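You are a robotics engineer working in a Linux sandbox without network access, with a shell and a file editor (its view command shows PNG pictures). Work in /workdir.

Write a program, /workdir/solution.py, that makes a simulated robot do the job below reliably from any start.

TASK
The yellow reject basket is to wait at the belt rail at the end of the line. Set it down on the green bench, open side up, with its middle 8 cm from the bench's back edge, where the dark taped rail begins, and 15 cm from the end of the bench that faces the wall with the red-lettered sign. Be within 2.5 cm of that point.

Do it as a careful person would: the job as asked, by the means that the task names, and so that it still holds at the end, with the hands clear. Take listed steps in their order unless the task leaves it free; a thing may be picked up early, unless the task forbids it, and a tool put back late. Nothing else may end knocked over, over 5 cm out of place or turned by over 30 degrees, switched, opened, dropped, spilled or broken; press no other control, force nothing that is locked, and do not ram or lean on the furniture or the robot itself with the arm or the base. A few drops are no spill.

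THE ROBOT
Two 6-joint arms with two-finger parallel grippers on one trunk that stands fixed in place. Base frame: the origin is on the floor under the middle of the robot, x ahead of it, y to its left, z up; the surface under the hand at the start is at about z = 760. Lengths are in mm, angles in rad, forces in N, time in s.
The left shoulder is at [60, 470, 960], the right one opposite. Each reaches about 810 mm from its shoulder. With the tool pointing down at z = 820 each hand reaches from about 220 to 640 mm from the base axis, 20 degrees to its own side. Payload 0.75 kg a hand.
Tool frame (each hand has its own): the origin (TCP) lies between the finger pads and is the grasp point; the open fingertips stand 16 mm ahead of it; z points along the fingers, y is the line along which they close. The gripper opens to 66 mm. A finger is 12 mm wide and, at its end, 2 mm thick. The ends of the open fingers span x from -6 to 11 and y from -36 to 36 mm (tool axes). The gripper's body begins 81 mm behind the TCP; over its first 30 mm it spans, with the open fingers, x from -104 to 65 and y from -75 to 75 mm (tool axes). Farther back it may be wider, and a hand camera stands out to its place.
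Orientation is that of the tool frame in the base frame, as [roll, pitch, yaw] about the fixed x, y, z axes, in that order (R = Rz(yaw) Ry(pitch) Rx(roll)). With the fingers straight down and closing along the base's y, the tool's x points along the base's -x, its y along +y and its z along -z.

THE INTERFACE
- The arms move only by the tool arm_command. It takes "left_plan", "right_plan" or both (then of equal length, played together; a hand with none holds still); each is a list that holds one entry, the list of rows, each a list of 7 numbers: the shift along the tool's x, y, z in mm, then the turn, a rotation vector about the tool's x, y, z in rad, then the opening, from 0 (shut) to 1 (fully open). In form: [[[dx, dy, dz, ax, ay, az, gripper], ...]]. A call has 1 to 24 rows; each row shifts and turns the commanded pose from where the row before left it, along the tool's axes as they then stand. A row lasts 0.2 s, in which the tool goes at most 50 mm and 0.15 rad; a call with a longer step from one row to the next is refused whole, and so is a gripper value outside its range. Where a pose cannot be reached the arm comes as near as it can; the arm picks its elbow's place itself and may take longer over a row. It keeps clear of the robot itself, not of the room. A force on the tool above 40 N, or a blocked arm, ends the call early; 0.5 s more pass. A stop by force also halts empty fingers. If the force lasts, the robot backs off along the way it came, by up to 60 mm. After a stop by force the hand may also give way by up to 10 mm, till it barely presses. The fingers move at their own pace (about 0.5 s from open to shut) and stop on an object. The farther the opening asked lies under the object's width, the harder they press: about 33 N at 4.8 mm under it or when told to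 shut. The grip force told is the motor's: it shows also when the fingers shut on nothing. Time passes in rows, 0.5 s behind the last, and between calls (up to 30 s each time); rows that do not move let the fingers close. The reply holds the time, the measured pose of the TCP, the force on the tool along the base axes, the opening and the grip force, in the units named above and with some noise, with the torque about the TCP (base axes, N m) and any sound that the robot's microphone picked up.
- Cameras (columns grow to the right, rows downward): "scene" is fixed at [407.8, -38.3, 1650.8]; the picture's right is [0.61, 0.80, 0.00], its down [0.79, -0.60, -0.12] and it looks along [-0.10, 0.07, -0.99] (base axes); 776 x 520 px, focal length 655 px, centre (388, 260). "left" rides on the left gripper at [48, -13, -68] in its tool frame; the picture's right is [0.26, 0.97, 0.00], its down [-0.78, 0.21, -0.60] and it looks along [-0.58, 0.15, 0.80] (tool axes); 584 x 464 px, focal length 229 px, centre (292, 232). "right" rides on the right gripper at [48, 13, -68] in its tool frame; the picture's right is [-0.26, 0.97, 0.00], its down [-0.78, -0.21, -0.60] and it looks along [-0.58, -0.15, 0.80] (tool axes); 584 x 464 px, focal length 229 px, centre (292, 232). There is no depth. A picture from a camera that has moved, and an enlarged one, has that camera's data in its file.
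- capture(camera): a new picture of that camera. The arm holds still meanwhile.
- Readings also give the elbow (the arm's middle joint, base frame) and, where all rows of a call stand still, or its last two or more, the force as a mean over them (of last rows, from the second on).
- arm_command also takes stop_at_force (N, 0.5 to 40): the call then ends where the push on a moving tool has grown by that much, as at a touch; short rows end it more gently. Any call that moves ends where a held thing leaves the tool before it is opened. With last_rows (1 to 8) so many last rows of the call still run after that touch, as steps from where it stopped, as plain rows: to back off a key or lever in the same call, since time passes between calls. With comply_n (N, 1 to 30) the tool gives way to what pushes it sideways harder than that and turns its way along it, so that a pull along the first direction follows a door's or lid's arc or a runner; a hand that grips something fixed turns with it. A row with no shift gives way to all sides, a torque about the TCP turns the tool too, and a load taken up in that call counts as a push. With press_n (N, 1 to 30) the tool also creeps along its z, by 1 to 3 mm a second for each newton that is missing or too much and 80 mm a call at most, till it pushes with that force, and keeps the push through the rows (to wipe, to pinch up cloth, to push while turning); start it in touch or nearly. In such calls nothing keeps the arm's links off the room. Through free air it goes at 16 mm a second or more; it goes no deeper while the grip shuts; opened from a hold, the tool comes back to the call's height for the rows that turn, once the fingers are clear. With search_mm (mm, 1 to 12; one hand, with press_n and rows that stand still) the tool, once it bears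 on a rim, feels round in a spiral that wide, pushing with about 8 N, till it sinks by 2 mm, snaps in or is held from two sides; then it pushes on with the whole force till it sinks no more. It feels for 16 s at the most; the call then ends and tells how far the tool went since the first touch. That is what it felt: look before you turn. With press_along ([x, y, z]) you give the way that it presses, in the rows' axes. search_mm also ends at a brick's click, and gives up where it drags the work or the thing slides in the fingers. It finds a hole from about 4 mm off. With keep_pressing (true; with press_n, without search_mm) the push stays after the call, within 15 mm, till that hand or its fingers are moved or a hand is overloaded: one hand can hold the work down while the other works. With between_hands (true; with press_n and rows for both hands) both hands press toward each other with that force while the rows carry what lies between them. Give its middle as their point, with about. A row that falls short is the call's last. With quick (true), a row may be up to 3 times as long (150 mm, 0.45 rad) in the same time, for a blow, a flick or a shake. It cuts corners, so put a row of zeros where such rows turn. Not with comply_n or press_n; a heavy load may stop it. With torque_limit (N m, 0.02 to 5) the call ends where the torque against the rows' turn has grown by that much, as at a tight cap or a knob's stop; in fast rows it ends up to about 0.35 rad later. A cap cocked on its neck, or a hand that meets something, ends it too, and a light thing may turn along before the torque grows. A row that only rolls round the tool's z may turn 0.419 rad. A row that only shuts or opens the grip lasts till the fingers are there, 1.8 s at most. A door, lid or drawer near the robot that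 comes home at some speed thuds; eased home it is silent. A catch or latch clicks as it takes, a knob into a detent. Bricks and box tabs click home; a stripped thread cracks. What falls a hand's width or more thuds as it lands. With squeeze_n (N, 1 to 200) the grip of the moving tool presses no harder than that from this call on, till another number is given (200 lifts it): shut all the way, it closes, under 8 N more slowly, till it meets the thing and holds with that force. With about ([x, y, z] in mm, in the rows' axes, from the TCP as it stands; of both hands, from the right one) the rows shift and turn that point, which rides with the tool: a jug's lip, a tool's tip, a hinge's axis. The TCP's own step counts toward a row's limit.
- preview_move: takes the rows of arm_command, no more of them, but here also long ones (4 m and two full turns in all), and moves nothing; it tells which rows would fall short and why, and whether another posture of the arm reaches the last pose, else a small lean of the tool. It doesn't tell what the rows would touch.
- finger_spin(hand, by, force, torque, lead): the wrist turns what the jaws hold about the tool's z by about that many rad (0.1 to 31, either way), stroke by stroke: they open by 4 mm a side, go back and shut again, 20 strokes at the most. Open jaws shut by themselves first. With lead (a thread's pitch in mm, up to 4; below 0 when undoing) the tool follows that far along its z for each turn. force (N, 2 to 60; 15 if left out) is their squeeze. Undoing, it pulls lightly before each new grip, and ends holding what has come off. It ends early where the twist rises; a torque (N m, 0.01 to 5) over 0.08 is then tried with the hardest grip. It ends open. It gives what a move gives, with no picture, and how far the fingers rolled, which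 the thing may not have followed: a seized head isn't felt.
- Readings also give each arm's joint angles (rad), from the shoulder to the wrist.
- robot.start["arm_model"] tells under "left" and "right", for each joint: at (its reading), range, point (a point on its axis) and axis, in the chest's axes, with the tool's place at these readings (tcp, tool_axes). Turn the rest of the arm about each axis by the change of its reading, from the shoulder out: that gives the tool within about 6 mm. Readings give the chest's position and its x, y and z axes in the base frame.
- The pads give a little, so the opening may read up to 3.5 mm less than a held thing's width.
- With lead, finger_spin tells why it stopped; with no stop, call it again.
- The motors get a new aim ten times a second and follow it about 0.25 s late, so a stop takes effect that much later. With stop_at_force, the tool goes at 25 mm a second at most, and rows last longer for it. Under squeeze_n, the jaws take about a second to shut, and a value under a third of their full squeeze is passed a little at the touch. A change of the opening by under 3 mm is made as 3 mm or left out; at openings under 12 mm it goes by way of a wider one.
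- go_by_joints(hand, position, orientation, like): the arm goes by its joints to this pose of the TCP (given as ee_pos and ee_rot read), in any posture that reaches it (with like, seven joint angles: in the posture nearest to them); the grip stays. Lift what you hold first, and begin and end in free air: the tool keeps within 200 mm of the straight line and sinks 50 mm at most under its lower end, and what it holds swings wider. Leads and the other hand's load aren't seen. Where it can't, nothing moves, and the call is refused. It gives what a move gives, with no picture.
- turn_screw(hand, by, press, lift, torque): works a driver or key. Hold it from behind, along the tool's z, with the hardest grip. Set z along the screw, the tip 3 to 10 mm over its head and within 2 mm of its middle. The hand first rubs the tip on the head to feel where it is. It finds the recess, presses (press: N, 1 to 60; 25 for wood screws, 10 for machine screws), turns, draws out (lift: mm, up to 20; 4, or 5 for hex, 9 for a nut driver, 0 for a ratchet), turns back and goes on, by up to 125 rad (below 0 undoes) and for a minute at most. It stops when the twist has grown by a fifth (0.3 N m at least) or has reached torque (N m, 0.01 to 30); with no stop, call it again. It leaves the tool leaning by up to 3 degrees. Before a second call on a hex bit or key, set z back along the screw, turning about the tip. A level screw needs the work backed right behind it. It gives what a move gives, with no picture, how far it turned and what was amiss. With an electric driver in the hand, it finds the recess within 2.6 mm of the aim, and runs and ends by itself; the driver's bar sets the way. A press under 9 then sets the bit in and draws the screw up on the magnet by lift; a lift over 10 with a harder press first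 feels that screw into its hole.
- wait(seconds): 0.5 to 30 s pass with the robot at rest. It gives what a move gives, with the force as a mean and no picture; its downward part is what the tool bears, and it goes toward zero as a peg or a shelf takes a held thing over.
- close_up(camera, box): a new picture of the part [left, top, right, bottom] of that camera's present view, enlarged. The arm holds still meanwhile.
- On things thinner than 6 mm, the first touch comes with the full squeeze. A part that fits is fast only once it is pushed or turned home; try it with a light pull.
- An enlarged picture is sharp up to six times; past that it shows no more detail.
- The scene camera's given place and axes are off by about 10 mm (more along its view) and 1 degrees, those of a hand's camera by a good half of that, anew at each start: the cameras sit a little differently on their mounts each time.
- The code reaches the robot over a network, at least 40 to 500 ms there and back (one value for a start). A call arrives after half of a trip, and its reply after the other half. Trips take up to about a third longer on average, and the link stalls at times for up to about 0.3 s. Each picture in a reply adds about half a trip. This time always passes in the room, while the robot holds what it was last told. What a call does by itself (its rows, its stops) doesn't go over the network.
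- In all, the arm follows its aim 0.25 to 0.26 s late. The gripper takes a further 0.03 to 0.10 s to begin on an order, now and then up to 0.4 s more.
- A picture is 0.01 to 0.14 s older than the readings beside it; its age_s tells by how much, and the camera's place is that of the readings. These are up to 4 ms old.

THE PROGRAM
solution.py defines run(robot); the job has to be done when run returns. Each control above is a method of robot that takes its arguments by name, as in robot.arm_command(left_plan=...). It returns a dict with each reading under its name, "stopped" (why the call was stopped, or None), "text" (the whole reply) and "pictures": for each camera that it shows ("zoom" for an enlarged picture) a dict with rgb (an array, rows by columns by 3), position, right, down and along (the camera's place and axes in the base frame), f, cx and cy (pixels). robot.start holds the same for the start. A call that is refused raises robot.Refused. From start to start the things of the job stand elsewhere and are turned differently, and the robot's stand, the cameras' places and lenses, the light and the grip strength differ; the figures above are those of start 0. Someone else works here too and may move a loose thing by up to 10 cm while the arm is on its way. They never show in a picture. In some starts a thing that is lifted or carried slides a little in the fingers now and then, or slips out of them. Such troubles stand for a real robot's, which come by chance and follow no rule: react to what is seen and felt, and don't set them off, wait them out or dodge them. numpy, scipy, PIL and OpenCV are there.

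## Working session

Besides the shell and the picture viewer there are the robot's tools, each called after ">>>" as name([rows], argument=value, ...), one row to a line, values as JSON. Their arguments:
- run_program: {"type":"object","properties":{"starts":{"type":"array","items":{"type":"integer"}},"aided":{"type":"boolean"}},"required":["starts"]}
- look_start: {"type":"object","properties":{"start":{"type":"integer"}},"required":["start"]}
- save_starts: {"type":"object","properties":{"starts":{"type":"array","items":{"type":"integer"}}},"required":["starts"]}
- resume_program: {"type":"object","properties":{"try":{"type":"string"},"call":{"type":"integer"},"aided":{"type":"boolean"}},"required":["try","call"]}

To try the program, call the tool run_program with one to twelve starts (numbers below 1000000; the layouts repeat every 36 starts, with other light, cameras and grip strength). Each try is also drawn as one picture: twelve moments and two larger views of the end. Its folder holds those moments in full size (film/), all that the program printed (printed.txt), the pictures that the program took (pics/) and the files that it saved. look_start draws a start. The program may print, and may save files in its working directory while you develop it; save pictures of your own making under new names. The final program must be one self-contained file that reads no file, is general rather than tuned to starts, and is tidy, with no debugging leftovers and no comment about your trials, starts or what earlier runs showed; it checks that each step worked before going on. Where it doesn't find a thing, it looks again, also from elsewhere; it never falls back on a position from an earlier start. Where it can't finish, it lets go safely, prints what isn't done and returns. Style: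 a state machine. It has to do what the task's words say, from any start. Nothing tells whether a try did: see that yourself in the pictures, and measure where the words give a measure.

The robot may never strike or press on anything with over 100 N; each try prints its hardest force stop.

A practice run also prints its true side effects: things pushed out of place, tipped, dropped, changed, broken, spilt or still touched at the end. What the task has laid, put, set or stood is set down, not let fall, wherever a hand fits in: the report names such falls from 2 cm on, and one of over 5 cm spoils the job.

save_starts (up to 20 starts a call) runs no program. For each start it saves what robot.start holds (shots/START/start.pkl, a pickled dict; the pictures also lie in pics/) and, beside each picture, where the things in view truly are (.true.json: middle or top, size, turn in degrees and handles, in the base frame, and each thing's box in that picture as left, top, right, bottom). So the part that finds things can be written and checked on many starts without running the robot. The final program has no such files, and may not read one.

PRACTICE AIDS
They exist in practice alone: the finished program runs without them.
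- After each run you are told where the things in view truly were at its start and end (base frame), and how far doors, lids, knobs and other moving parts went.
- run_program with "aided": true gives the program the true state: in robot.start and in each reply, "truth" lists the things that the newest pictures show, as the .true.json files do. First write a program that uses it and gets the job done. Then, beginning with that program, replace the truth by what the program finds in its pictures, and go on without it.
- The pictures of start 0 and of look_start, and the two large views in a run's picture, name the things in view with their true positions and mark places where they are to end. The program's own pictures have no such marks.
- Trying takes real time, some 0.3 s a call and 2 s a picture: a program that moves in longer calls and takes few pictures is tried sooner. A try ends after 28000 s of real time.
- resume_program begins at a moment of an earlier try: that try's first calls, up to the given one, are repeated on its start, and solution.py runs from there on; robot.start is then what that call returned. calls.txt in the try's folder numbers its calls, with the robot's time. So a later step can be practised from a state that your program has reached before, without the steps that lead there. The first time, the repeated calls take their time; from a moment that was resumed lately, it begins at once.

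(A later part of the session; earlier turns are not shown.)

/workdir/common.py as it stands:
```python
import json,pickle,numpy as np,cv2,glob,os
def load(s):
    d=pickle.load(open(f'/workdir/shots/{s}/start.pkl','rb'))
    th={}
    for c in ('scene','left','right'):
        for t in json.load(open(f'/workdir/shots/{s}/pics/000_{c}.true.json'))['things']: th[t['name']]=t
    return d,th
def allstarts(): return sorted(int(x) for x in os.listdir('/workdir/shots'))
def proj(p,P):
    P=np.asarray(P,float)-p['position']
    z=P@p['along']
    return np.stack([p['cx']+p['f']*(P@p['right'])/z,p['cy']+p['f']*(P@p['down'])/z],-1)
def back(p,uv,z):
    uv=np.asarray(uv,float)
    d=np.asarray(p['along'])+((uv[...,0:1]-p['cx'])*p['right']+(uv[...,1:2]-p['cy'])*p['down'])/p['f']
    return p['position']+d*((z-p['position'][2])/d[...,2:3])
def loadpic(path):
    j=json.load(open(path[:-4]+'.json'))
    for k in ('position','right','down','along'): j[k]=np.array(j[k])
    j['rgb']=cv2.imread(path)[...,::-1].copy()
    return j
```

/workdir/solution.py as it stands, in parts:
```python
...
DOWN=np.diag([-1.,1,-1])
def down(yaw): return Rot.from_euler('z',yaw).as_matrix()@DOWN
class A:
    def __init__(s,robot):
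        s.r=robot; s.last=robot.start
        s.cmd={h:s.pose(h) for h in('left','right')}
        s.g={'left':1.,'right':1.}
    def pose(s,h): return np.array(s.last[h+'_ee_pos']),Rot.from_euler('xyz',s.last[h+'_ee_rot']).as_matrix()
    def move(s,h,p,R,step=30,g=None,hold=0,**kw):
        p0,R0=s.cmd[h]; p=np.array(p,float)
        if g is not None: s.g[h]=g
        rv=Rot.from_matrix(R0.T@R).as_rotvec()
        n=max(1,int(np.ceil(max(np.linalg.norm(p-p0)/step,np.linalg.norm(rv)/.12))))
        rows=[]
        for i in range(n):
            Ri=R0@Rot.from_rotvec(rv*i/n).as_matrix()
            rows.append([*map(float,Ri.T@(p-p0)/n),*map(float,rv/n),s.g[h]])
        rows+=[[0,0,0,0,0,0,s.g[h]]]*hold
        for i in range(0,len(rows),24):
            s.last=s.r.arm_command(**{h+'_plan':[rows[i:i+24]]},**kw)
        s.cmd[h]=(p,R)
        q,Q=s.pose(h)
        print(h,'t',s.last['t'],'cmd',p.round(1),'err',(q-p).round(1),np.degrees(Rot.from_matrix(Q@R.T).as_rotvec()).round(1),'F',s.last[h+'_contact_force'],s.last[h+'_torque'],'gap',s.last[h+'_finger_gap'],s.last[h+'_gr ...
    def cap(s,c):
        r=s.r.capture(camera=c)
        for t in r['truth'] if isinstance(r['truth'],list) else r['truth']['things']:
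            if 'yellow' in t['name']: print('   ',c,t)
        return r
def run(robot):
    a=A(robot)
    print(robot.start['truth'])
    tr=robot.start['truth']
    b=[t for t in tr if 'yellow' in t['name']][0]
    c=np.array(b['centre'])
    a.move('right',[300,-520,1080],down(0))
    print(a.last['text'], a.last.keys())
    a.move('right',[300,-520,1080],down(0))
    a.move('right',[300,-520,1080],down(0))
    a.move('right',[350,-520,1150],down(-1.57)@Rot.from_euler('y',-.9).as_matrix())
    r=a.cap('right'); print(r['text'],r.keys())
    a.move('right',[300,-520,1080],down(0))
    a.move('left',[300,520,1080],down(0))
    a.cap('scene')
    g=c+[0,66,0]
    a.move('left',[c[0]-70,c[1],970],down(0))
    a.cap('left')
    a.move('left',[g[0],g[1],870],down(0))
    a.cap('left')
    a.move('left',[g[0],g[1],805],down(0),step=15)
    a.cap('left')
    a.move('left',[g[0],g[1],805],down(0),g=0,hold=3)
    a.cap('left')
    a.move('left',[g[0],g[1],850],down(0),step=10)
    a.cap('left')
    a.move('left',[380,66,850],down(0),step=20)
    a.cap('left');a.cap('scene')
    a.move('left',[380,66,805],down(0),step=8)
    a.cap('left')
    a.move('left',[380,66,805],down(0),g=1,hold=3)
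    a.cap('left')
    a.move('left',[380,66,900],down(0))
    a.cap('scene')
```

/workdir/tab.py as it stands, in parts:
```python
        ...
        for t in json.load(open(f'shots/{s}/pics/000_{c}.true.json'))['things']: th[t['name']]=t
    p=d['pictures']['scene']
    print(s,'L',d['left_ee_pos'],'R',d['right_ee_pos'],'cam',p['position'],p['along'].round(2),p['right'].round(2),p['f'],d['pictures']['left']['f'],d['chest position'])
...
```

>>> save_starts(starts=[76,77,78,79,80,81,82,83,84,85,86,87,88,89,90,91,92,93,94,95])

```text
shots/76: start.pkl, pics/000_scene.true.json, pics/000_right.true.json, pics/000_left.true.json
shots/77: start.pkl, pics/000_scene.true.json, pics/000_right.true.json, pics/000_left.true.json
shots/78: start.pkl, pics/000_scene.true.json, pics/000_right.true.json, pics/000_left.true.json
shots/79: start.pkl, pics/000_scene.true.json, pics/000_right.true.json, pics/000_left.true.json
shots/80: start.pkl, pics/000_scene.true.json, pics/000_right.true.json, pics/000_left.true.json
shots/81: start.pkl, pics/000_scene.true.json, pics/000_right.true.json, pics/000_left.true.json
shots/82: start.pkl, pics/000_scene.true.json, pics/000_right.true.json, pics/000_left.true.json
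shots/83: start.pkl, pics/000_scene.true.json, pics/000_right.true.json, pics/000_left.true.json
shots/84: start.pkl, pics/000_scene.true.json, pics/000_right.true.json, pics/000_left.true.json
shots/85: start.pkl, pics/000_scene.true.json, pics/000_right.true.json, pics/000_left.true.json
shots/86: start.pkl, pics/000_scene.true.json, pics/000_right.true.json, pics/000_left.true.json
shots/87: start.pkl, pics/000_scene.true.json, pics/000_right.true.json, pics/000_left.true.json
shots/88: start.pkl, pics/000_scene.true.json, pics/000_right.true.json, pics/000_left.true.json
shots/89: start.pkl, pics/000_scene.true.json, pics/000_right.true.json, pics/000_left.true.json
shots/90: start.pkl, pics/000_scene.true.json, pics/000_right.true.json, pics/000_left.true.json
shots/91: start.pkl, pics/000_scene.true.json, pics/000_right.true.json, pics/000_left.true.json
shots/92: start.pkl, pics/000_scene.true.json, pics/000_right.true.json, pics/000_left.true.json
shots/93: start.pkl, pics/000_scene.true.json, pics/000_right.true.json, pics/000_left.true.json
shots/94: start.pkl, pics/000_scene.true.json, pics/000_right.true.json, pics/000_left.true.json
shots/95: start.pkl, pics/000_scene.true.json, pics/000_right.true.json, pics/000_left.true.json
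```

```bash
cd /workdir; cat > ortho.py <<'E'
from common import *
import sys
ss=range(int(sys.argv[1]),int(sys.argv[2]))
tiles=[]
for s in ss:
    d,th=load(s);p=d['pictures']['scene']
    X,Y=np.meshgrid(np.arange(750,100,-4.),np.arange(650,-700,-4.),indexing='ij')
    uv=proj(p,np.stack([X,Y,X*0+760],-1)).astype(np.float32)
    o=cv2.remap(cv2.GaussianBlur(p['rgb'],(0,0),1),uv[...,0],uv[...,1],cv2.INTER_LINEAR)
    b=th['long green bench']['centre']; gx=b[0]+96; gy=b[1]-2499+150
    cv2.circle(o,(int((650-gy)/4),int((750-gx)/4)),3,(255,0,255),-1)
    cv2.putText(o,str(s),(2,14),0,.5,(255,255,255))
    tiles.append(o)
rows=[np.hstack(tiles[i:i+6]) for i in range(0,len(tiles),6)]
cv2.imwrite('pics/z.png',np.vstack(rows)[...,::-1])
E
python3 ortho.py 36 96
python3 -c "
from common import *
for s in (0,36,72,5,41,77,18,54,90):
    d,th=load(s);p=d['pictures']['scene'];print(s,[ (t['centre'],t['yaw']) for t in th.values()],p['position'],p['f'],d['left_ee_pos'])
"
```

```text
0 [([445.0, 182.0, 790.0], -90.0), ([374.0, 2199.0, 745.0], -90.0), ([370.0, 550.0, 791.0], -90.0)] [ 407.8  -38.3 1650.8] 655.1 [387.8, 156.5, 970.1]
36 [([445.0, 182.0, 790.0], -90.0), ([374.0, 2199.0, 745.0], -90.0)] [ 766.5   13.2 1941.8] 714.3 [326.3, 137.8, 991.2]
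72 [([445.0, 182.0, 790.0], -90.0), ([374.0, 2199.0, 745.0], -90.0)] [ 296.8  -64.4 1653.4] 573.2 [316.2, 160.4, 1047.3]
5 [([422.0, 92.0, 790.0], -90.0), ([374.0, 2149.0, 745.0], -90.0), ([370.0, 405.0, 791.0], -90.0)] [ 346.9  325.2 1925.8] 714.3 [347.4, 68.5, 1020.6]
41 [([422.0, 92.0, 790.0], -90.0), ([374.0, 2149.0, 745.0], -90.0), ([370.0, 405.0, 791.0], -90.0)] [ 130.5  -47.6 1600.5] 714.3 [330.1, 128.6, 1026.6]
77 [([422.0, 92.0, 790.0], -90.0), ([374.0, 2149.0, 745.0], -90.0), ([370.0, 405.0, 791.0], -90.0)] [ 557.7   47.4 1606.7] 714.3 [345.7, 75.0, 969.2]
18 [([417.0, 276.0, 790.0], -90.0), ([374.0, 2199.0, 745.0], -90.0), ([452.0, 500.0, 792.0], -90.0)] [ 679.5  263.7 1989.8] 714.3 [355.0, 222.0, 1065.6]
54 [([417.0, 276.0, 790.0], -90.0), ([374.0, 2199.0, 745.0], -90.0), ([452.0, 500.0, 792.0], -90.0)] [ 598.1  101.3 1666.7] 714.3 [432.0, 304.6, 995.6]
90 [([417.0, 276.0, 790.0], -90.0), ([374.0, 2199.0, 745.0], -90.0), ([452.0, 500.0, 792.0], -90.0)] [ 380.1  -32.3 1701.4] 600.9 [361.7, 210.7, 1020.9]
```

View /workdir/pics/z.png

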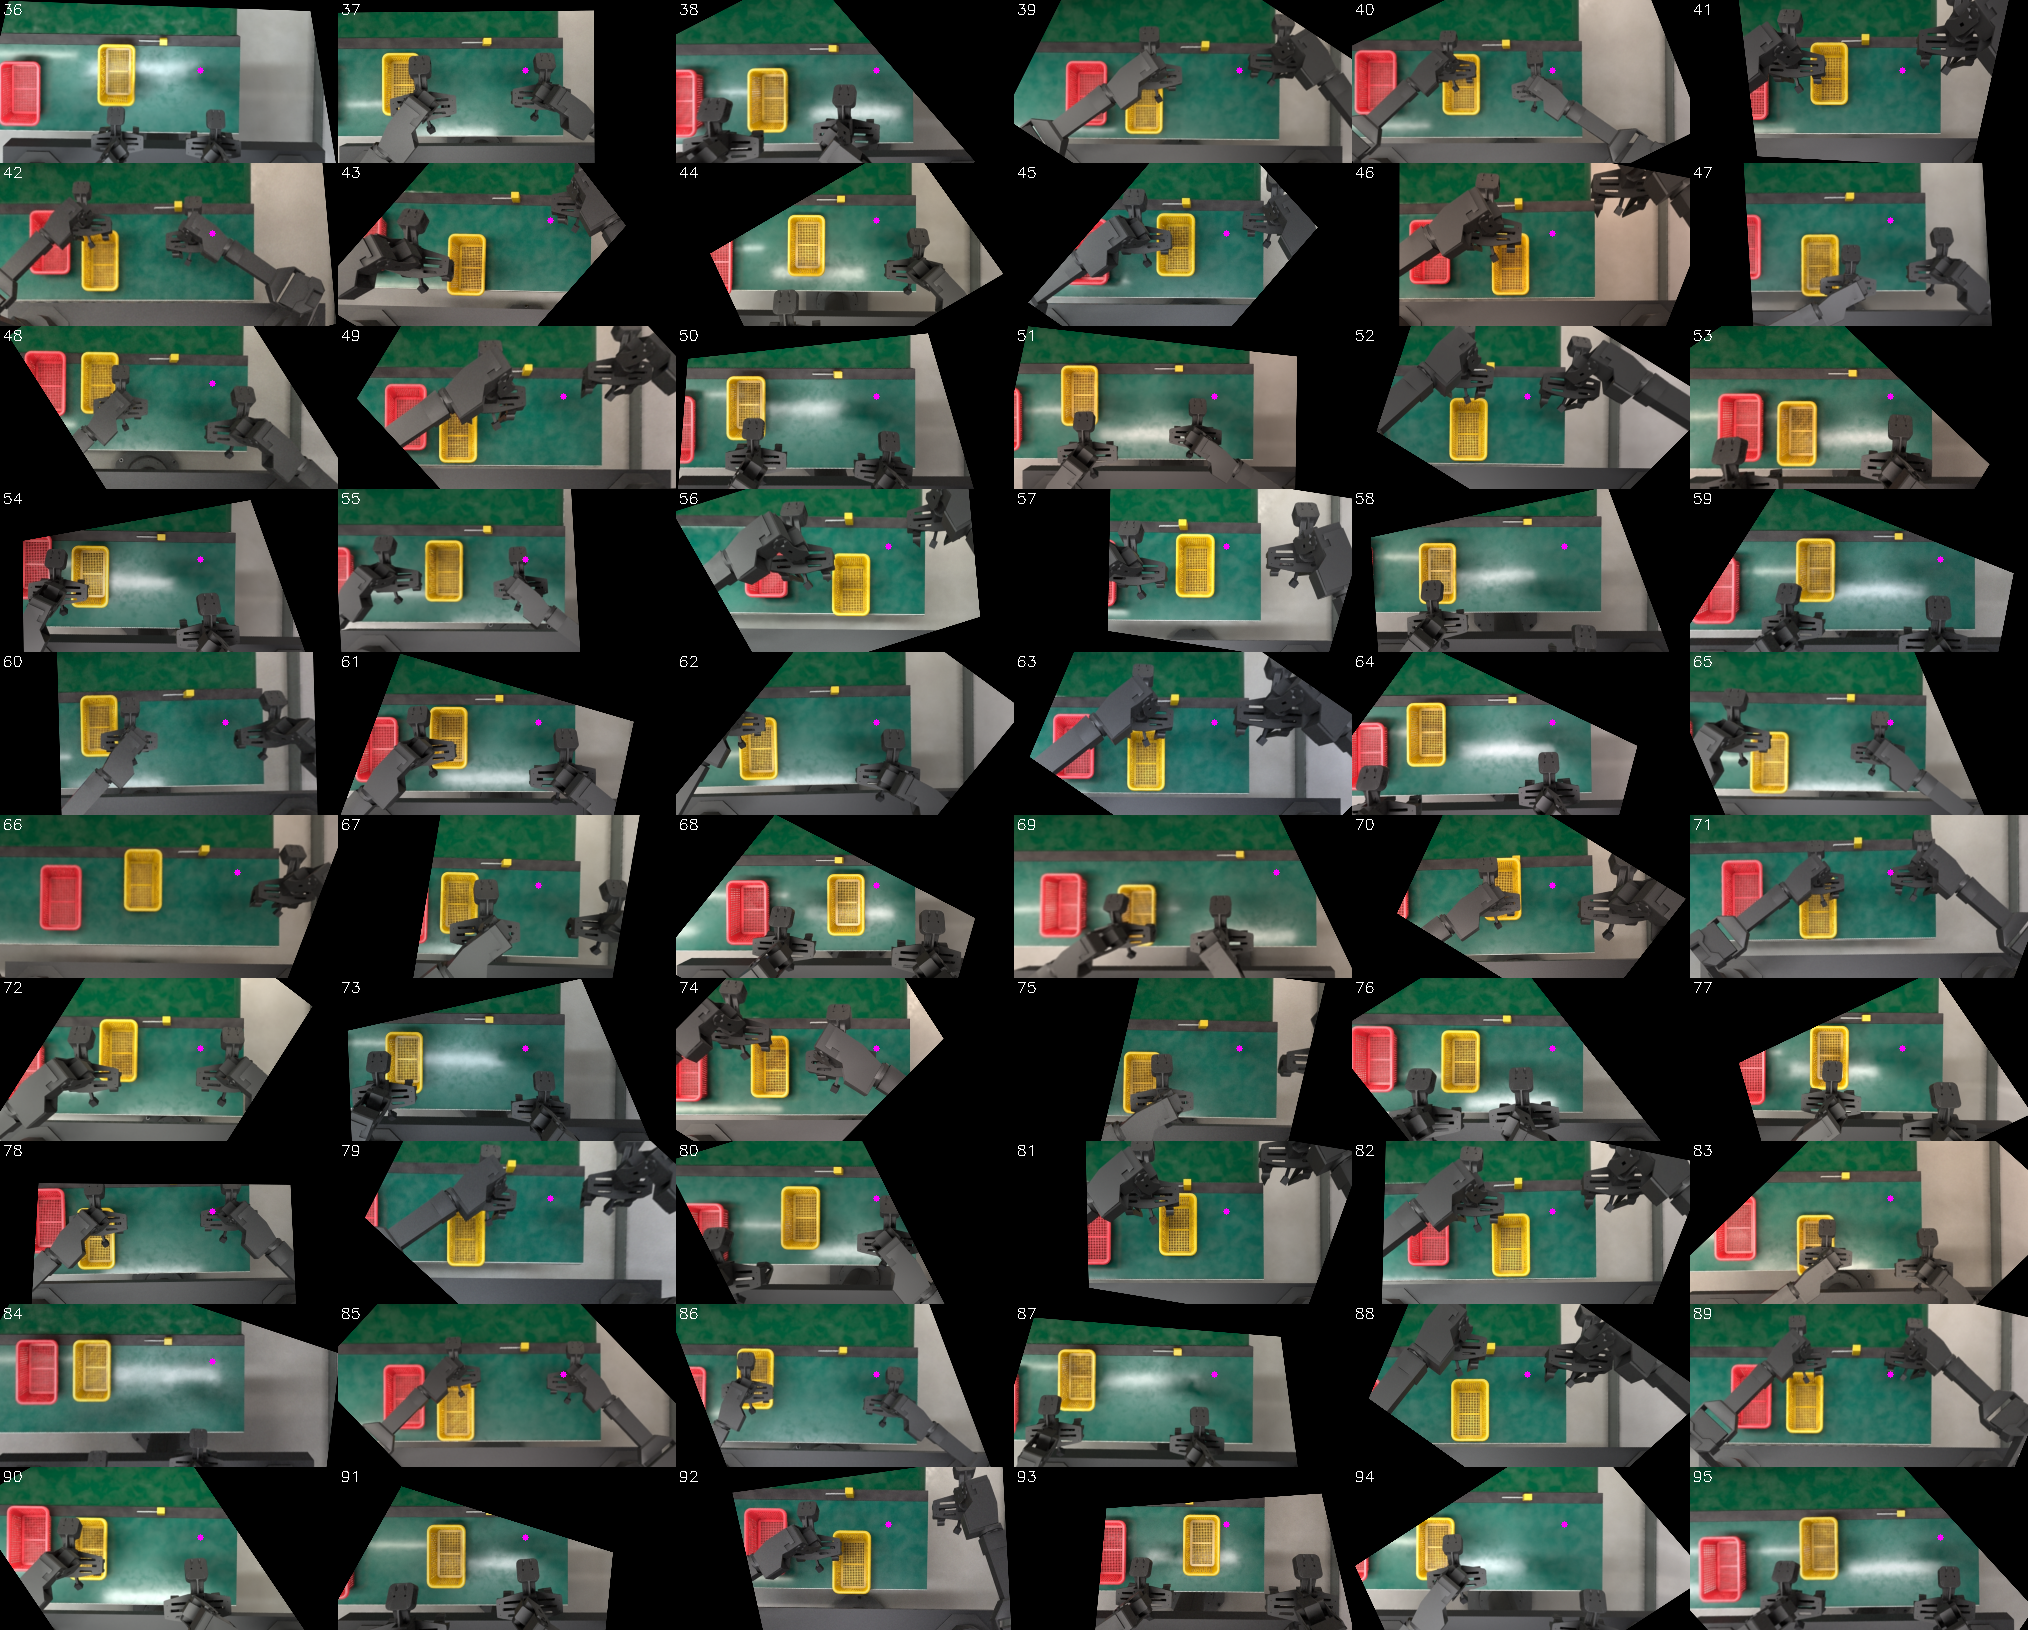

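```bash
cd /workdir; cat > col.py <<'E'
from common import *
# colour statistics at known places
rows=[]
for s in allstarts():
    d,th=load(s)
    out=[]
    for c in ('scene','left'):
        p=d['pictures'][c]; im=p['rgb']; hsv=cv2.cvtColor(im,cv2.COLOR_RGB2HSV)
        m=(hsv[...,0]>12)&(hsv[...,0]<38)&(hsv[...,1]>110)&(hsv[...,2]>70)
        g=(hsv[...,0]>55)&(hsv[...,0]<100)&(hsv[...,1]>60)
        r=((hsv[...,0]>165)|(hsv[...,0]<6))&(hsv[...,1]>110)&(hsv[...,2]>70)
        n=~cv2.dilate((m|g|r).astype(np.uint8),np.ones((15,15))).astype(bool)&(hsv[...,2]>90)
        if m.sum()<500 or n.sum()<100: continue
        rows.append([*np.percentile(hsv[m][:,0],[2,98]),np.median(hsv[m][:,1]),np.median(hsv[m][:,2]),np.percentile(hsv[n][:,1],99)])
rows=np.array(rows);print(np.percentile(rows,[0,5,50,95,100],axis=0))
# finger footprint in the hand cameras
T=[]
for c in ('left','right'):
    acc=0
    for s in allstarts():
        im=load(s)[0]['pictures'][c]['rgb'].astype(float)
        acc=acc+((im.max(2)<75)&(im.max(2)-im.min(2)<22))
    T.append(acc/len(allstarts())*255)
cv2.imwrite('pics/z.png',np.hstack(T)); np.save('pics/foot.npy',np.array(T))
E
python3 col.py
```

```text
[[ 15.   24.  154.  165.   24. ]
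 [ 17.   25.  164.5 178.   29.5]
 [ 19.   28.  191.  202.   47. ]
 [ 21.   30.  207.  226.  231.5]
 [ 22.   31.  214.  242.  237. ]][ WARN:0@10.770] global loadsave.cpp:1063 imwrite_ Unsupported depth image for selected encoder is fallbacked to CV_8U.
```

View /workdir/pics/z.png

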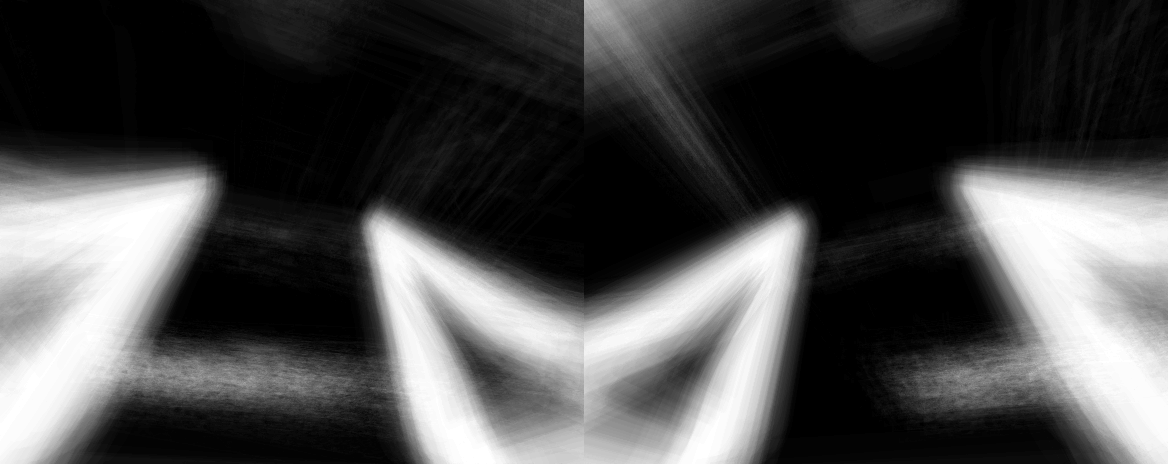

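```bash
cd /workdir; cat > vis.py <<'E'
from dataclasses import dataclass, replace

import cv2
import numpy as np
from scipy.ndimage import binary_fill_holes, map_coordinates
from scipy.optimize import least_squares
from scipy.spatial.transform import Rotation

# Lengths are in mm, angles in rad, all in the robot's base frame.
BENCH_Z = 760.0
FROM_RAIL, FROM_END = 80.0, 150.0

# The basket's outline at its foot and at its rim: height, half length, half width, corner radius.
FOOT = np.array([0.0, 100.0, 54.0, 15.0])
RIM = np.array([55.0, 117.0, 71.0, 27.0])

HANDS = ("left", "right")
SHOULDER = {"left": np.array([60.0, 470.0, 960.0]), "right": np.array([60.0, -470.0, 960.0])}
WRIST_TO_TCP = 200.0
UP = np.array([0.0, 0.0, 1.0])


# ---------------------------------------------------------------- geometry

def turn_z(angle):
    return Rotation.from_euler("z", angle).as_matrix()


def heading(angle):
    return np.array([np.cos(angle), np.sin(angle)])


def wrap(angle, period=2 * np.pi):
    return (angle + period / 2) % period - period / 2


def at_height(xy, z):
    xy = np.asarray(xy, float)
    return np.concatenate([xy, np.full(xy.shape[:-1] + (1,), z)], axis=-1)


def box(xs, ys, zs):
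    return np.array([[x, y, z] for x in xs for y in ys for z in zs], float)


@dataclass(frozen=True)
class Spot:
    """A place on the bench and a heading; for the basket, that of its long side."""
    xy: np.ndarray
    yaw: float

    def to_local(self, xy):
        return (xy - self.xy) @ turn_z(self.yaw)[:2, :2]

    def to_base(self, local):
        return self.xy + np.asarray(local, float) @ turn_z(self.yaw)[:2, :2].T

    def outside(self, xy, outline):
        """Signed distance of points from one of the outlines of a basket that stands here."""
        radius = outline[3]
        q = np.abs(self.to_local(xy)) - (outline[1:3] - radius)
        return np.linalg.norm(np.maximum(q, 0), axis=-1) + np.minimum(q.max(axis=-1), 0) - radius


# ---------------------------------------------------------------- pictures

@dataclass(frozen=True)
class View:
    """A picture, its camera (axes: right, down, along, as rows) and the pixels not hidden by the robot."""
    rgb: np.ndarray
    position: np.ndarray
    axes: np.ndarray
    focal: float
    centre: np.ndarray
    on_hand: bool
    clear: np.ndarray = None

    def project(self, points):
        local = (points - self.position) @ self.axes.T
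        return self.centre + self.focal * local[..., :2] / np.maximum(local[..., 2:], 1.0)

    def on_level(self, pixels, z):
        """Where the rays through these pixels meet the level z."""
        rays = at_height((pixels - self.centre) / self.focal, 1.0) @ self.axes
        return self.position[:2] + rays[..., :2] * (z - self.position[2]) / np.minimum(rays[..., 2:], -0.02)

    def corrected(self, tilt_x, tilt_y, rise):
        tilt = Rotation.from_rotvec([tilt_x, tilt_y, 0.0]).as_matrix()
        return replace(self, position=self.position + rise * UP, axes=self.axes @ tilt.T)

    def sample(self, image, xy, z):
        pixels = self.project(at_height(xy, z))
        return map_coordinates(image.astype(np.float32), [pixels[..., 1], pixels[..., 0]], order=1)


def tool_pose(readings, hand):
    return (np.array(readings[hand + "_ee_pos"], float),
            Rotation.from_euler("xyz", readings[hand + "_ee_rot"]).as_matrix())


def arm_parts(readings, hand, fingers_only):
    """Point sets whose convex hulls enclose the fingers, the gripper and the arm's links."""
    tcp, rot = tool_pose(readings, hand)
    half = readings[hand + "_finger_gap"] / 2
    finger = np.vstack([box((-11, 11), (half - 5, half + 8), (21,)),
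                        box((-24, 24), (half - 5, half + 65), (-52,))])
    parts = [tcp + part @ rot.T for part in (finger, finger * [1, -1, 1])]
    if not fingers_only:
        body = (box((-40, 40), (-85, 85), (-55, -125)), box((-125, 70), (-35, 35), (-55, -150)))
        parts += [tcp + part @ rot.T for part in body]
        joints = [tcp - 110 * rot[:, 2], tcp - WRIST_TO_TCP * rot[:, 2],
                  np.array(readings[hand + "_elbow"]), SHOULDER[hand]]
        girth = box((-40, 40), (-40, 40), (-40, 40))
        parts += [np.vstack([a + girth, b + girth]) for a, b in zip(joints, joints[1:])]
    return parts


def make_view(picture, camera, readings):
    view = View(np.ascontiguousarray(picture["rgb"]), np.array(picture["position"], float),
                np.array([picture[axis] for axis in ("right", "down", "along")], float),
                picture["f"], np.array([picture["cx"], picture["cy"]]) - 0.5, camera in HANDS)
    hidden = np.zeros(view.rgb.shape[:2], np.uint8)
    for hand in HANDS:
        for part in arm_parts(readings, hand, fingers_only=hand == camera):
            ahead = part[(part - view.position) @ view.axes[2] > 1]
            if len(ahead) > 2:
                cv2.fillConvexPoly(hidden, cv2.convexHull(view.project(ahead).astype(np.int32)), 1)
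    clear = np.zeros(hidden.shape, bool)
    clear[1:-1, 1:-1] = hidden[1:-1, 1:-1] == 0
    return replace(view, clear=clear)


def pixels_of(mask, at_most):
    pixels = np.argwhere(mask)[:, ::-1].astype(float)
    return pixels[np.random.default_rng(0).permutation(len(pixels))[:at_most]]


def grow(mask, by):
    disc = cv2.getStructuringElement(cv2.MORPH_ELLIPSE, (2 * by + 1, 2 * by + 1))
    return cv2.dilate(mask.astype(np.uint8), disc) > 0


# ---------------------------------------------------------------- finding the basket

def yellow_patch(view):
    """The large yellow areas of the picture, with the basket's holes filled."""
    hue, saturation, value = cv2.split(cv2.cvtColor(cv2.GaussianBlur(view.rgb, (0, 0), 0.7), cv2.COLOR_RGB2HSV))
    yellow = (hue >= 12) & (hue <= 36) & (saturation > 80) & (value > 90)
    yellow = ~grow(~grow(yellow, 2), 2)
    _, labels, stats, _ = cv2.connectedComponentsWithStats(binary_fill_holes(yellow).astype(np.uint8))
    areas = stats[:, cv2.CC_STAT_AREA]
    areas[0] = 0
    return (areas >= max(600, 0.15 * areas.max()))[labels]


def outline_misfit(view, spot, pixels):
    """About how many pixels each pixel lies outside the silhouette of a basket at this spot."""
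    distances = []
    for outline in np.linspace(FOOT, RIM, 5):
        z = BENCH_Z + outline[0]
        xy = view.on_level(pixels, z)
        away = np.linalg.norm(at_height(xy, z) - view.position, axis=-1)
        distances.append(spot.outside(xy, outline) * view.focal / away)
    return np.min(distances, axis=0)


def first_guesses(view, pixels):
    """Baskets that share a corner with the rectangle round the yellow patch."""
    xy = view.on_level(pixels, BENCH_Z + RIM[0]).astype(np.float32)
    middle, size, degrees = cv2.minAreaRect(xy)
    for yaw, extent in ((np.radians(degrees), size), (np.radians(degrees + 90), size[::-1])):
        frame = Spot(np.array(middle), yaw)
        slack = RIM[1:3] - np.array(extent) / 2
        for signs in ((1, 1), (1, -1), (-1, 1), (-1, -1)):
            yield Spot(frame.to_base(slack * signs), yaw)


@dataclass(frozen=True)
class Sighting:
    """The basket in a picture, and the view with its camera levelled by the basket's known shape."""
    spot: Spot
    view: View
    info: tuple = None


def find_basket(view, expected=None):
    """Fits the basket's silhouette to the yellow patch; None unless the fit is close and unambiguous."""
    patch = yellow_patch(view)
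    edge = pixels_of(patch & grow(~patch, 1) & ~grow(~view.clear, 3), 400)
    if len(edge) < 80:
        return None
    grid = pixels_of(view.clear, 6000)
    is_yellow = patch[grid[:, 1].astype(int), grid[:, 0].astype(int)]
    camera_doubt = np.array([0.07, 0.07, 12.0] if view.on_hand else [0.005, 0.005, 15.0])

    def unpack(p):
        return view.corrected(*(p[3:] * camera_doubt)), Spot(p[:2], p[2])

    def residuals(p):
        return np.concatenate([outline_misfit(*unpack(p), edge), np.tile(p[3:] / 4, 32)])

    def overlap(p):
        inside = outline_misfit(*unpack(p), grid) < 0
        return (inside & is_yellow).sum() / max((inside | is_yellow).sum(), 1)

    fits = []
    for guess in [*first_guesses(view, pixels_of(patch, 1500)), *([expected] if expected else [])]:
        p = np.array([*guess.xy, guess.yaw, 0, 0, 0])
        for tolerance in (6.0, 1.2):
            fit = least_squares(residuals, p, loss="cauchy", f_scale=tolerance,
                                x_scale=[10, 10, 0.1, 1, 1, 1], max_nfev=15)
            p = fit.x
        fits.append((np.mean(np.abs(fit.fun[:len(edge)]) < 2.5), overlap(p), fit))
    on_edge, covered, fit = max(fits, key=lambda f: f[1] - f[2].cost / len(edge))
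    spread = np.sqrt(np.diag(np.linalg.inv(fit.jac.T @ fit.jac + 1e-9 * np.eye(6)))[:2]).max()
    levelled, spot = unpack(fit.x)
    return Sighting(spot, levelled, (on_edge, covered, spread, *(fit.x[3:] * camera_doubt * [57.3, 57.3, 1])))
E
cat > t_basket.py <<'E'
from common import *
import vis as V,sys,time
cam=sys.argv[1]; T=[];E=[]
for s in allstarts():
    d,th=load(s)
    v=V.make_view(d['pictures'][cam],cam,d)
    t=time.time();r=V.find_basket(v);t=time.time()-t
    c=np.array(th['yellow reject basket']['centre'][:2])
    im=v.rgb.copy(); im[~v.clear]=im[~v.clear]//2+np.array([0,0,100],np.uint8)
    bad=r is None
    if r:
        e=r.spot.xy-c
        E.append([*e,np.degrees(V.wrap(r.spot.yaw,np.pi)),*r.info,t])
        bad=np.linalg.norm(e)>(38 if cam=='scene' else 25) or r.info[0]<.85 or r.info[1]<.9 or r.info[2]>4
        if bad: print(s,np.round(E[-1],2))
        g=np.stack(np.meshgrid(np.arange(im.shape[1]),np.arange(im.shape[0])),-1).astype(float)
        if bad: im[np.abs(V.outline_misfit(r.view,r.spot,g))<.8]=[255,0,255]
    else: print(s,None)
    if bad:
        cv2.putText(im,str(s),(5,30),0,1,(255,255,255),2); T.append(cv2.resize(im,None,fx=.6,fy=.6,interpolation=cv2.INTER_AREA))
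np.set_printoptions(suppress=True,linewidth=150,precision=2)
print(np.percentile(E,[0,5,25,50,75,95,100],axis=0))
T=T[:12]
while len(T)%4: T.append(T[0]*0)
if T: cv2.imwrite(f'pics/z_{cam}.png',np.vstack([np.hstack(T[i:i+4]) for i in range(0,len(T),4)])[...,::-1])
E
sed -i '2a np.set_printoptions(suppress=True,linewidth=150,precision=2)' t_basket.py
export OMP_NUM_THREADS=1; python3 t_basket.py scene > a.txt & python3 t_basket.py left; wait; cat a.txt
```

```text
4 [-8.24 -6.86 -0.09  1.    0.99  4.08 -1.65  3.2  12.4   1.09]
10 [-3.96 -0.97  4.06  1.    0.99  4.74  2.02 -1.95 -8.55  0.79]
18 [-25.27   1.31   0.93   1.     0.99   3.1    0.85   3.6   22.26   0.94]
20 [ 4.31  5.01 -1.25  1.    1.    4.9  -2.98  0.27  8.04  1.05]
21 [-23.43 -12.9    1.66   0.87   0.92   3.7   -7.74   6.98  10.63   1.36]
26 [-10.41  -3.28  -0.08   1.     0.99   5.15   2.81   0.98  -9.15   0.63]
54 [-7.1  -4.24  1.45  0.83  0.98  4.03  0.36  2.63  2.69  0.99]
55 [-12.34  -3.6   -3.17   1.     0.98   4.64   0.23   3.34   2.27   0.61]
56 [ 7.74  0.89 -2.07  1.    0.99  4.26 -3.92 -0.3   6.19  0.74]
65 [-14.02 -10.22   2.62   1.     0.99   6.36   4.3   -0.7   -7.25   1.04]
66 None
81 [ 8.57 10.33 -0.55  0.96  0.98  4.25  0.07 -3.07  3.66  1.25]
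82 [ 9.73 -4.65  3.82  1.    0.99  9.65  1.32 -1.86 -2.68  0.93]
92 [-0.66  7.97 -1.85  1.    1.    4.79 -1.74  0.16  0.01  0.86]
[[-25.27 -20.36  -5.69   0.83   0.92   0.85 -10.2   -5.12 -28.73   0.53]
 [-13.9  -13.88  -4.3    0.94   0.98   1.2   -4.62  -3.83 -16.8    0.61]
 [ -5.49  -6.62  -2.44   1.     0.98   1.92  -2.06  -1.82  -6.85   0.76]
 [ -0.66  -0.97  -0.68   1.     0.99   2.4   -0.49   0.16  -1.77   0.92]
 [  5.36   4.06   1.67   1.     0.99   3.27   0.76   1.35   3.08   1.04]
 [  9.95  10.63   3.89   1.     0.99   4.75   3.26   3.88  10.1    1.3 ]
 [ 16.62  15.21   5.04   1.     1.     9.65   5.57   6.98  22.26   1.47]]
3 [-34.53  21.38   0.07   0.83   0.92   4.38   0.01  -0.01  12.41   1.28]
5 [-35.37 -14.71   0.74   1.     0.97   4.34  -0.02  -0.03   1.65   0.83]
6 [-1.85  0.31 -0.22  1.    0.97  4.76  0.    0.03  3.3   0.59]
12 [ -4.93 -18.65   0.64   1.     0.98   4.33  -0.21   0.14  -5.42   0.77]
13 [-23.39   8.44  -1.07   0.97   0.99   4.36  -0.07  -0.01 -16.37   0.76]
18 [ -9.9  -20.97  -1.12   1.     0.99   4.13   0.01  -0.01  -5.03   1.01]
35 [-7.65 13.48  0.69  1.    0.99  4.09  0.02 -0.04  9.65  0.86]
37 [ 9.44  8.49 -0.01  1.    0.98  4.61  0.01 -0.01  0.74  0.84]
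40 [ 0.47 24.42 -0.09  1.    0.97  4.05 -0.03 -0.01 -1.82  0.76]
42 [ -0.9  -20.77   0.01   0.98   0.97   4.09  -0.03   0.02  -1.57   0.81]
47 [-9.61 14.06  0.02  1.    0.98  4.52  0.02  0.01 -4.07  0.88]
60 [ 4.01 -5.82  1.07  1.    0.99  4.04 -0.02 -0.    6.59  0.87]
64 [ -5.26 -12.23   0.42   1.     0.99   4.29  -0.72  -0.27 -19.59   1.03]
69 None
70 [-9.14 -9.86  1.11  0.79  0.94  2.8   0.07  0.03 -2.9   1.1 ]
71 [ -0.81 -24.75   0.59   1.     0.99   4.13  -0.     0.01  -5.68   0.87]
83 None
84 [-11.39   8.48  -0.36   1.     0.98   4.09  -0.46   0.23 -17.21   0.85]
85 [ -0.33   0.02   0.09   1.     0.98   4.35  -0.04   0.01 -27.05   0.8 ]
86 [ -2.08 -16.82  -1.1    1.     1.     4.58   0.    -0.01   4.18   0.86]
89 [ -9.91 -16.28  -0.55   1.     0.99   4.05   0.02  -0.01  -1.95   0.54]
90 [ 6.61  2.91 -1.22  1.    1.    4.34 -0.01  0.01 -1.09  0.4 ]
94 [ 12.63   1.05  -0.61   0.82   0.97   3.09  -0.03  -0.04 -15.17   0.68]
[[-35.37 -24.75  -1.62   0.79   0.92   2.37  -0.72  -0.36 -39.1    0.4 ]
 [-17.68 -20.79  -1.14   0.9    0.96   2.56  -0.5   -0.27 -22.15   0.57]
 [ -7.27 -12.25  -0.55   1.     0.98   2.78  -0.14  -0.01 -11.46   0.69]
 [ -1.83  -3.69  -0.17   1.     0.99   3.01  -0.03   0.01  -3.21   0.84]
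 [  6.13   3.05   0.22   1.     0.99   3.79   0.     0.07   3.28   0.97]
 [ 17.11  14.83   1.     1.     1.     4.37   0.07   0.23  14.42   1.18]
 [ 26.6   24.42   1.81   1.     1.     4.76   0.1    0.42  29.64   1.29]]
```

```bash
cd /workdir; cat >> vis.py <<'E'


# ---------------------------------------------------------------- finding the goal

def green_borders(view, frame, runs, lanes):
    """Points where the green surface gives way sharply to something grey, going along the frame's heading.

    One point for each lane at most: the first along it.
    """
    red, green, blue = cv2.split(cv2.GaussianBlur(view.rgb.astype(np.float32), (0, 0), 0.8))
    xy = frame.to_base(np.stack(np.meshgrid(runs, lanes), axis=-1))
    greenness = view.sample((green - red) / (green + red + 10), xy, BENCH_Z)
    yellowness = view.sample((green - blue) / (green + blue + 10), xy, BENCH_Z)
    clear = view.sample(view.clear, xy, BENCH_Z) > 0.99
    k = 5
    before, after = np.s_[:, :-2 * k], np.s_[:, 2 * k:]
    step = greenness[before] - greenness[after]
    border = ((step > 0.13) & (greenness[before] > 0.1) & clear[before] & clear[after]
              & (np.abs(greenness[after] + 0.03) < 0.12) & (np.abs(yellowness[after]) < 0.15))
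    points = []
    for lane in np.flatnonzero(border.any(axis=1)):
        first = border[lane].argmax()
        profile = greenness[lane, first:first + 4 * k]
        points.append(xy[lane, first + np.gradient(profile).argmin()])
    return np.array(points).reshape(-1, 2)


def fit_line(points, direction, leeway):
    """The line through most points, within leeway of the direction; None without enough support."""
    best = np.zeros(len(points), bool)
    for angle in direction + np.arange(-leeway, leeway, 0.005):
        offsets = points @ heading(angle + np.pi / 2)
        for offset in offsets[::8]:
            near = np.abs(offsets - offset) < 3.0
            if near.sum() > best.sum():
                best = near
    if best.sum() < 25:
        return None
    middle = points[best].mean(axis=0)
    along = np.linalg.svd(points[best] - middle, full_matrices=False)[2][0]
    return Spot(middle, direction + wrap(np.arctan2(along[1], along[0]) - direction, np.pi)),best.sum(),len(points)


def find_goal(view, side):
    """The basket's goal, headed along the rail, at the bench's left (side +1) or right (side -1) end."""
    borders = green_borders(view, Spot(np.zeros(2), 0.0), np.arange(300.0, 820), np.arange(-800.0, 800, 3))
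    rail = fit_line(borders, side * np.pi / 2, 0.5)
    if rail is None:
        return None
    rail,*i1=rail
    borders = green_borders(view, rail, np.arange(0.0, 900), side * np.arange(8.0, 330, 3))
    end = fit_line(borders, rail.yaw + np.pi / 2, 0.08)
    if end is None:
        return None
    end,*i2=end
    normals = np.array([heading(rail.yaw + side * np.pi / 2), heading(end.yaw + np.pi / 2)])
    xy = np.linalg.solve(normals, [normals[0] @ rail.xy + FROM_RAIL, normals[1] @ end.xy + FROM_END])
    return Spot(xy, rail.yaw),(*i1,*i2,np.degrees(end.yaw-rail.yaw))
E
cat > t_goal.py <<'E'
from common import *
import vis as V,sys,time
np.set_printoptions(suppress=True,linewidth=150,precision=1)
E=[]
for s in allstarts()[int(sys.argv[1])::2]:
    d,th=load(s)
    v=V.make_view(d['pictures']['scene'],'scene',d)
    r=V.find_basket(v)
    c=np.array(th['yellow reject basket']['centre'][:2])
    b=th['long green bench']['centre']; g=np.array([b[0]+94,b[1]-2499+150])
    t=time.time();G=V.find_goal(r.view if r else v,-1);t=time.time()-t
    if V.find_goal(v,1): print(s,'FALSE LEFT')
    if G is None: print(s,None); continue
    if r is None: print(s,'nobasket',G[0].xy-g); continue
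    G,i=G
    e=V.Spot(G.xy,G.yaw+np.pi/2).to_local(r.spot.xy)-(c-g)
    E.append([*(G.xy-g),*e,np.degrees(G.yaw)+90,*i,t])
    if np.linalg.norm(e)>8: print(s,np.array(E[-1]),np.array(r.info))
print(np.percentile(E,[0,5,25,50,75,95,100],axis=0))
E
export OMP_NUM_THREADS=1; python3 t_goal.py 0 > a.txt & python3 t_goal.py 1; wait; cat a.txt
```

```text
1 FALSE LEFT
3 [-35.   30.3   1.7  -8.5   0.2 221.  253.   66.   80.   90.8   0.3] [ 0.8  0.9  4.4  0.  -0.  12.4]
5 FALSE LEFT
5 [-34.9  -5.2   2.   -9.1   0.5 106.  218.   32.   40.   90.9   0.2] [ 1.   1.   4.3 -0.  -0.   1.6]
9 FALSE LEFT
13 [-35.7  15.4   5.4  -9.3  -1.  124.  129.   33.   35.   90.6   0.2] [  1.    1.    4.4  -0.1  -0.  -16.4]
15 FALSE LEFT
17 [-0.4 35.2 -0.2 -9.9  0.7 57.  57.  53.  53.  90.5  0.1] [  1.    1.    2.8  -0.    0.  -21.7]
19 None
25 FALSE LEFT
27 [-4.7 11.3  1.2 -8.5 -0.6 88.  88.  57.  57.  90.5  0.2] [ 1.   1.   3.1 -0.6 -0.4 -9.5]
31 None
33 FALSE LEFT
33 [-16.3   1.3   0.6  10.1  -0.4 442.  442.   96.   96.   90.4   0.2] [ 1.   1.   3.9 -0.  -0.1 13.9]
35 [ -8.6  22.4   2.3  -8.2   0.3 158.  158.   27.   27.   90.7   0.2] [ 1.   1.   4.1  0.  -0.   9.6]
37 FALSE LEFT
37 None
43 None
47 FALSE LEFT
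47 None
51 FALSE LEFT
53 [-10.7 -13.2   3.6  -8.6  -0.1 320.  326.   63.   63.   90.5   0.3] [  1.    1.    2.8  -0.6   0.1 -39.1]
59 FALSE LEFT
59 [ -7.7  14.5   1.2 -11.1  -0.2 195.  195.   85.   85.   90.4   0.2] [  1.    1.    3.   -0.4   0.1 -23. ]
61 None
65 [ -8.8   8.4   3.6 -12.4  -0.9 223.  223.   57.   57.   90.2   0.2] [ 1.   1.   3.2 -0.2 -0.  -8. ]
67 FALSE LEFT
67 None
69 nobasket [-27.6  -5.5]
71 None
77 FALSE LEFT
79 [  9.4  22.4  -3.6 -13.3  -1.1 129.  129.   60.   60.   90.4   0.2] [ 1.   1.   2.9  0.   0.  -6.4]
81 FALSE LEFT
83 nobasket [-9.2 28.6]
85 None
87 FALSE LEFT
89 FALSE LEFT
93 FALSE LEFT
95 FALSE LEFT
[[-35.7 -21.9  -3.6 -13.3  -1.1  55.   57.   27.   27.   89.6   0.1]
 [-34.9 -13.7  -1.2 -11.3  -1.   69.   69.   32.8  39.   89.7   0.2]
 [-11.   -5.   -0.1  -8.2  -0.6 122.  129.   57.   57.   90.    0.2]
 [ -6.3   1.    0.7  -5.3  -0.3 167.  182.   65.   65.   90.2   0.2]
 [  5.1   9.9   1.7  -3.7  -0.1 221.  223.   86.   86.   90.5   0.2]
 [ 16.9  24.    3.6   0.3   0.5 325.2 330.  108.  108.   90.7   0.3]
 [ 18.   35.2   5.4  10.1   0.8 442.  442.  108.  108.   90.9   0.3]]
0 None
6 FALSE LEFT
8 FALSE LEFT
12 FALSE LEFT
14 FALSE LEFT
18 FALSE LEFT
24 FALSE LEFT
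28 FALSE LEFT
30 FALSE LEFT
30 None
36 FALSE LEFT
38 [ -9.8   2.1  -0.8  13.4   0.2 323.  323.   60.   60.   90.3   0.2] [ 0.9  1.   3.2 -0.2 -0.2  0.7]
40 None
42 None
44 FALSE LEFT
44 None
48 FALSE LEFT
48 None
50 FALSE LEFT
58 FALSE LEFT
58 [  2.6   4.5  -0.4  -9.6   0.1 240.  241.  108.  108.   89.6   0.2] [1.  1.  3.1 0.  0.  4.1]
60 None
62 [ 23.   20.3   0.7 -11.1   1.  202.  202.   40.   40.   89.7   0.2] [  1.    1.    3.2  -0.1  -0.  -16.3]
66 FALSE LEFT
68 None
70 None
72 None
74 FALSE LEFT
74 None
76 FALSE LEFT
78 None
80 None
82 FALSE LEFT
84 FALSE LEFT
84 [-12.7  18.1  -0.3  -9.6  -0.2 218.  274.  108.  108.   90.    0.3] [  1.    1.    4.1  -0.5   0.2 -17.2]
94 FALSE LEFT
94 [  8.8   8.5   0.9  -8.   -0.3 195.  199.  102.  102.   90.    0.2] [  0.8   1.    3.1  -0.   -0.  -15.2]
[[-28.2 -22.6  -1.8 -11.1  -1.4  45.   45.   29.   29.   89.3   0.2]
 [-17.4 -18.3  -0.9  -9.6  -1.   65.   68.7  35.4  36.   89.5   0.2]
 [ -8.3  -7.8  -0.4  -5.3  -0.6 163.5 165.5  57.5  58.5  89.9   0.2]
 [ -1.9  -1.3   0.1  -2.9  -0.  218.  218.   73.   75.   90.    0.2]
 [  5.    4.4   0.8  -1.5   0.5 243.5 248.5 106.  108.   90.1   0.2]
 [ 20.8  18.4   1.7   1.9   1.1 290.1 304.1 108.  108.   90.4   0.3]
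 [ 23.5  20.3   1.9  13.4   1.4 323.  329.  108.  108.   90.7   0.4]]
```

```bash
cd /workdir; cat > t_model.py <<'E'
from common import *
import vis as V,sys
from scipy.optimize import least_squares
np.set_printoptions(suppress=True,linewidth=150,precision=2)
cam=sys.argv[1];R=[]
for s in allstarts():
    d,th=load(s)
    v=V.make_view(d['pictures'][cam],cam,d)
    patch=V.yellow_patch(v)
    e_all=patch&V.grow(~patch,1); e=e_all&~V.grow(~v.clear,3)
    if e.sum()<.85*e_all.sum() or e.sum()<100: continue
    V.RIM[:]=[55,117,71,27]
    r=V.find_basket(v); edge=V.pixels_of(e,600)
    def res(p):
        V.RIM[1:]=p[5:8]
        return np.r_[V.outline_misfit(v.corrected(p[3],p[4],0),V.Spot(p[:2],p[2]),edge),p[3:5]/(.07 if cam!='scene' else .01)]
    f=least_squares(res,[*r.spot.xy,r.spot.yaw,0,0,117,71,27],loss='soft_l1')
    R.append([*f.x[5:],f.fun.std()])
print(cam,len(R),np.mean(R,0),np.median(R,0),np.std(R,0))
E
export OMP_NUM_THREADS=1; python3 t_model.py scene > a.txt & python3 t_model.py left; wait; cat a.txt
```

```text
left 53 [116.72  72.03  26.5    0.51] [117.99  71.85  26.49   0.31] [9.5  2.48 1.14 1.09]
scene 15 [117.53  70.99  20.35   0.6 ] [117.5   71.15  26.3    0.3 ] [ 2.01  2.91 22.61  0.96]
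```

```bash
cd /workdir; python3 - <<'E'
s=open('solution.py').read()
head=s[:s.index('def run(robot)')]
head=head.replace(",list(s.last.get('pictures',{})))",")").replace("        print(h,'t'","        if s.v: print(h,'t'").replace("s.r=robot;","s.r=robot; s.v=0;")
head=head[:head.index('    def cap')]+'''    def cap(s,c):
        r=s.r.capture(camera=c)
        s.b=[t for t in r['truth'] if 'yellow' in t['name']][0]
        return r
    def settle(s,h,p,R,**kw):
        s.move(h,p,R,**kw)
        for i in range(4):
            q,Q=s.pose(h)
            if np.linalg.norm(q-p)<3: break
            s.move(h,s.cmd[h][0]+p-q,R@Q.T@s.cmd[h][1],step=10)
        print('   settle',i,(s.pose(h)[0]-p).round(1))
    def rep(s,h,tag):
        s.cap(h); print(tag,s.pose(h)[0],s.last[h+'_finger_gap'],s.last[h+'_contact_force'],s.b['centre'],s.b['yaw'],'tilt',s.b['tilt'])
'''
open('exp_head.py','w').write(head)
open('solution.py','w').write(head+'''
def run(robot):
    a=A(robot)
    for h,sg in(('right',-1),('left',1)):
        a.move(h,[230,640*sg,1080],down(sg*.8))
        a.move(h,[280,690*sg,1100],down(sg*1.57)@Rot.from_euler('y',-1.3).as_matrix())
        a.cap(h)
        a.move(h,[230,640*sg,1080],down(sg*.8))
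    a.cap('scene')
    h='left'
    a.move(h,[400,250,950],down(0))
    for lean,z in((18,808),(18,798),(12,798),(12,788)):
        c=np.array(a.b['centre']); yaw=np.radians(a.b['yaw']+90)
        R=Rot.from_euler('z',yaw).as_matrix()@Rot.from_euler('x',-lean,degrees=True).as_matrix()@DOWN
        rim=np.array([c[0]-66*np.sin(yaw),c[1]+66*np.cos(yaw),815])
        g=rim+R[:,2]*(815-z)/-R[2,2]
        print('lean',lean,z)
        a.settle(h,g-70*R[:,2],R,g=.7)
        a.settle(h,g,R,step=12)
        a.rep(h,'at grasp')
        a.move(h,*a.cmd[h],g=0,hold=2)
        a.rep(h,'shut')
        a.settle(h,g+[-10,-10,45],R,step=12)
        a.rep(h,'lifted')
        a.settle(h,g+[-10,-10,0],R,step=8)
        a.rep(h,'down')
        a.move(h,*a.cmd[h],g=.7,hold=2)
        a.move(h,g-90*R[:,2]+[-10,-10,0],R,step=15)
        a.rep(h,'away')
    a.v=1
    a.move(h,[350,380,900],down(0),g=0)
    a.move(h,[350,380,830],down(0),g=0)
    a.move(h,[350,380,700],down(0),step=6,stop_at_force=8)
    print(a.last['text'][-500:])
    a.cmd[h]=a.pose(h)
    a.move(h,*a.cmd[h])
    a.move(h,[350,380,900],down(0),g=0)
    a.move(h,[350,380,830],down(0),g=0)
    print(robot.preview_move(left_plan=[[[-500,0,0,0,0,0,0]]]))
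''')
E
```

```text
(no output)
```

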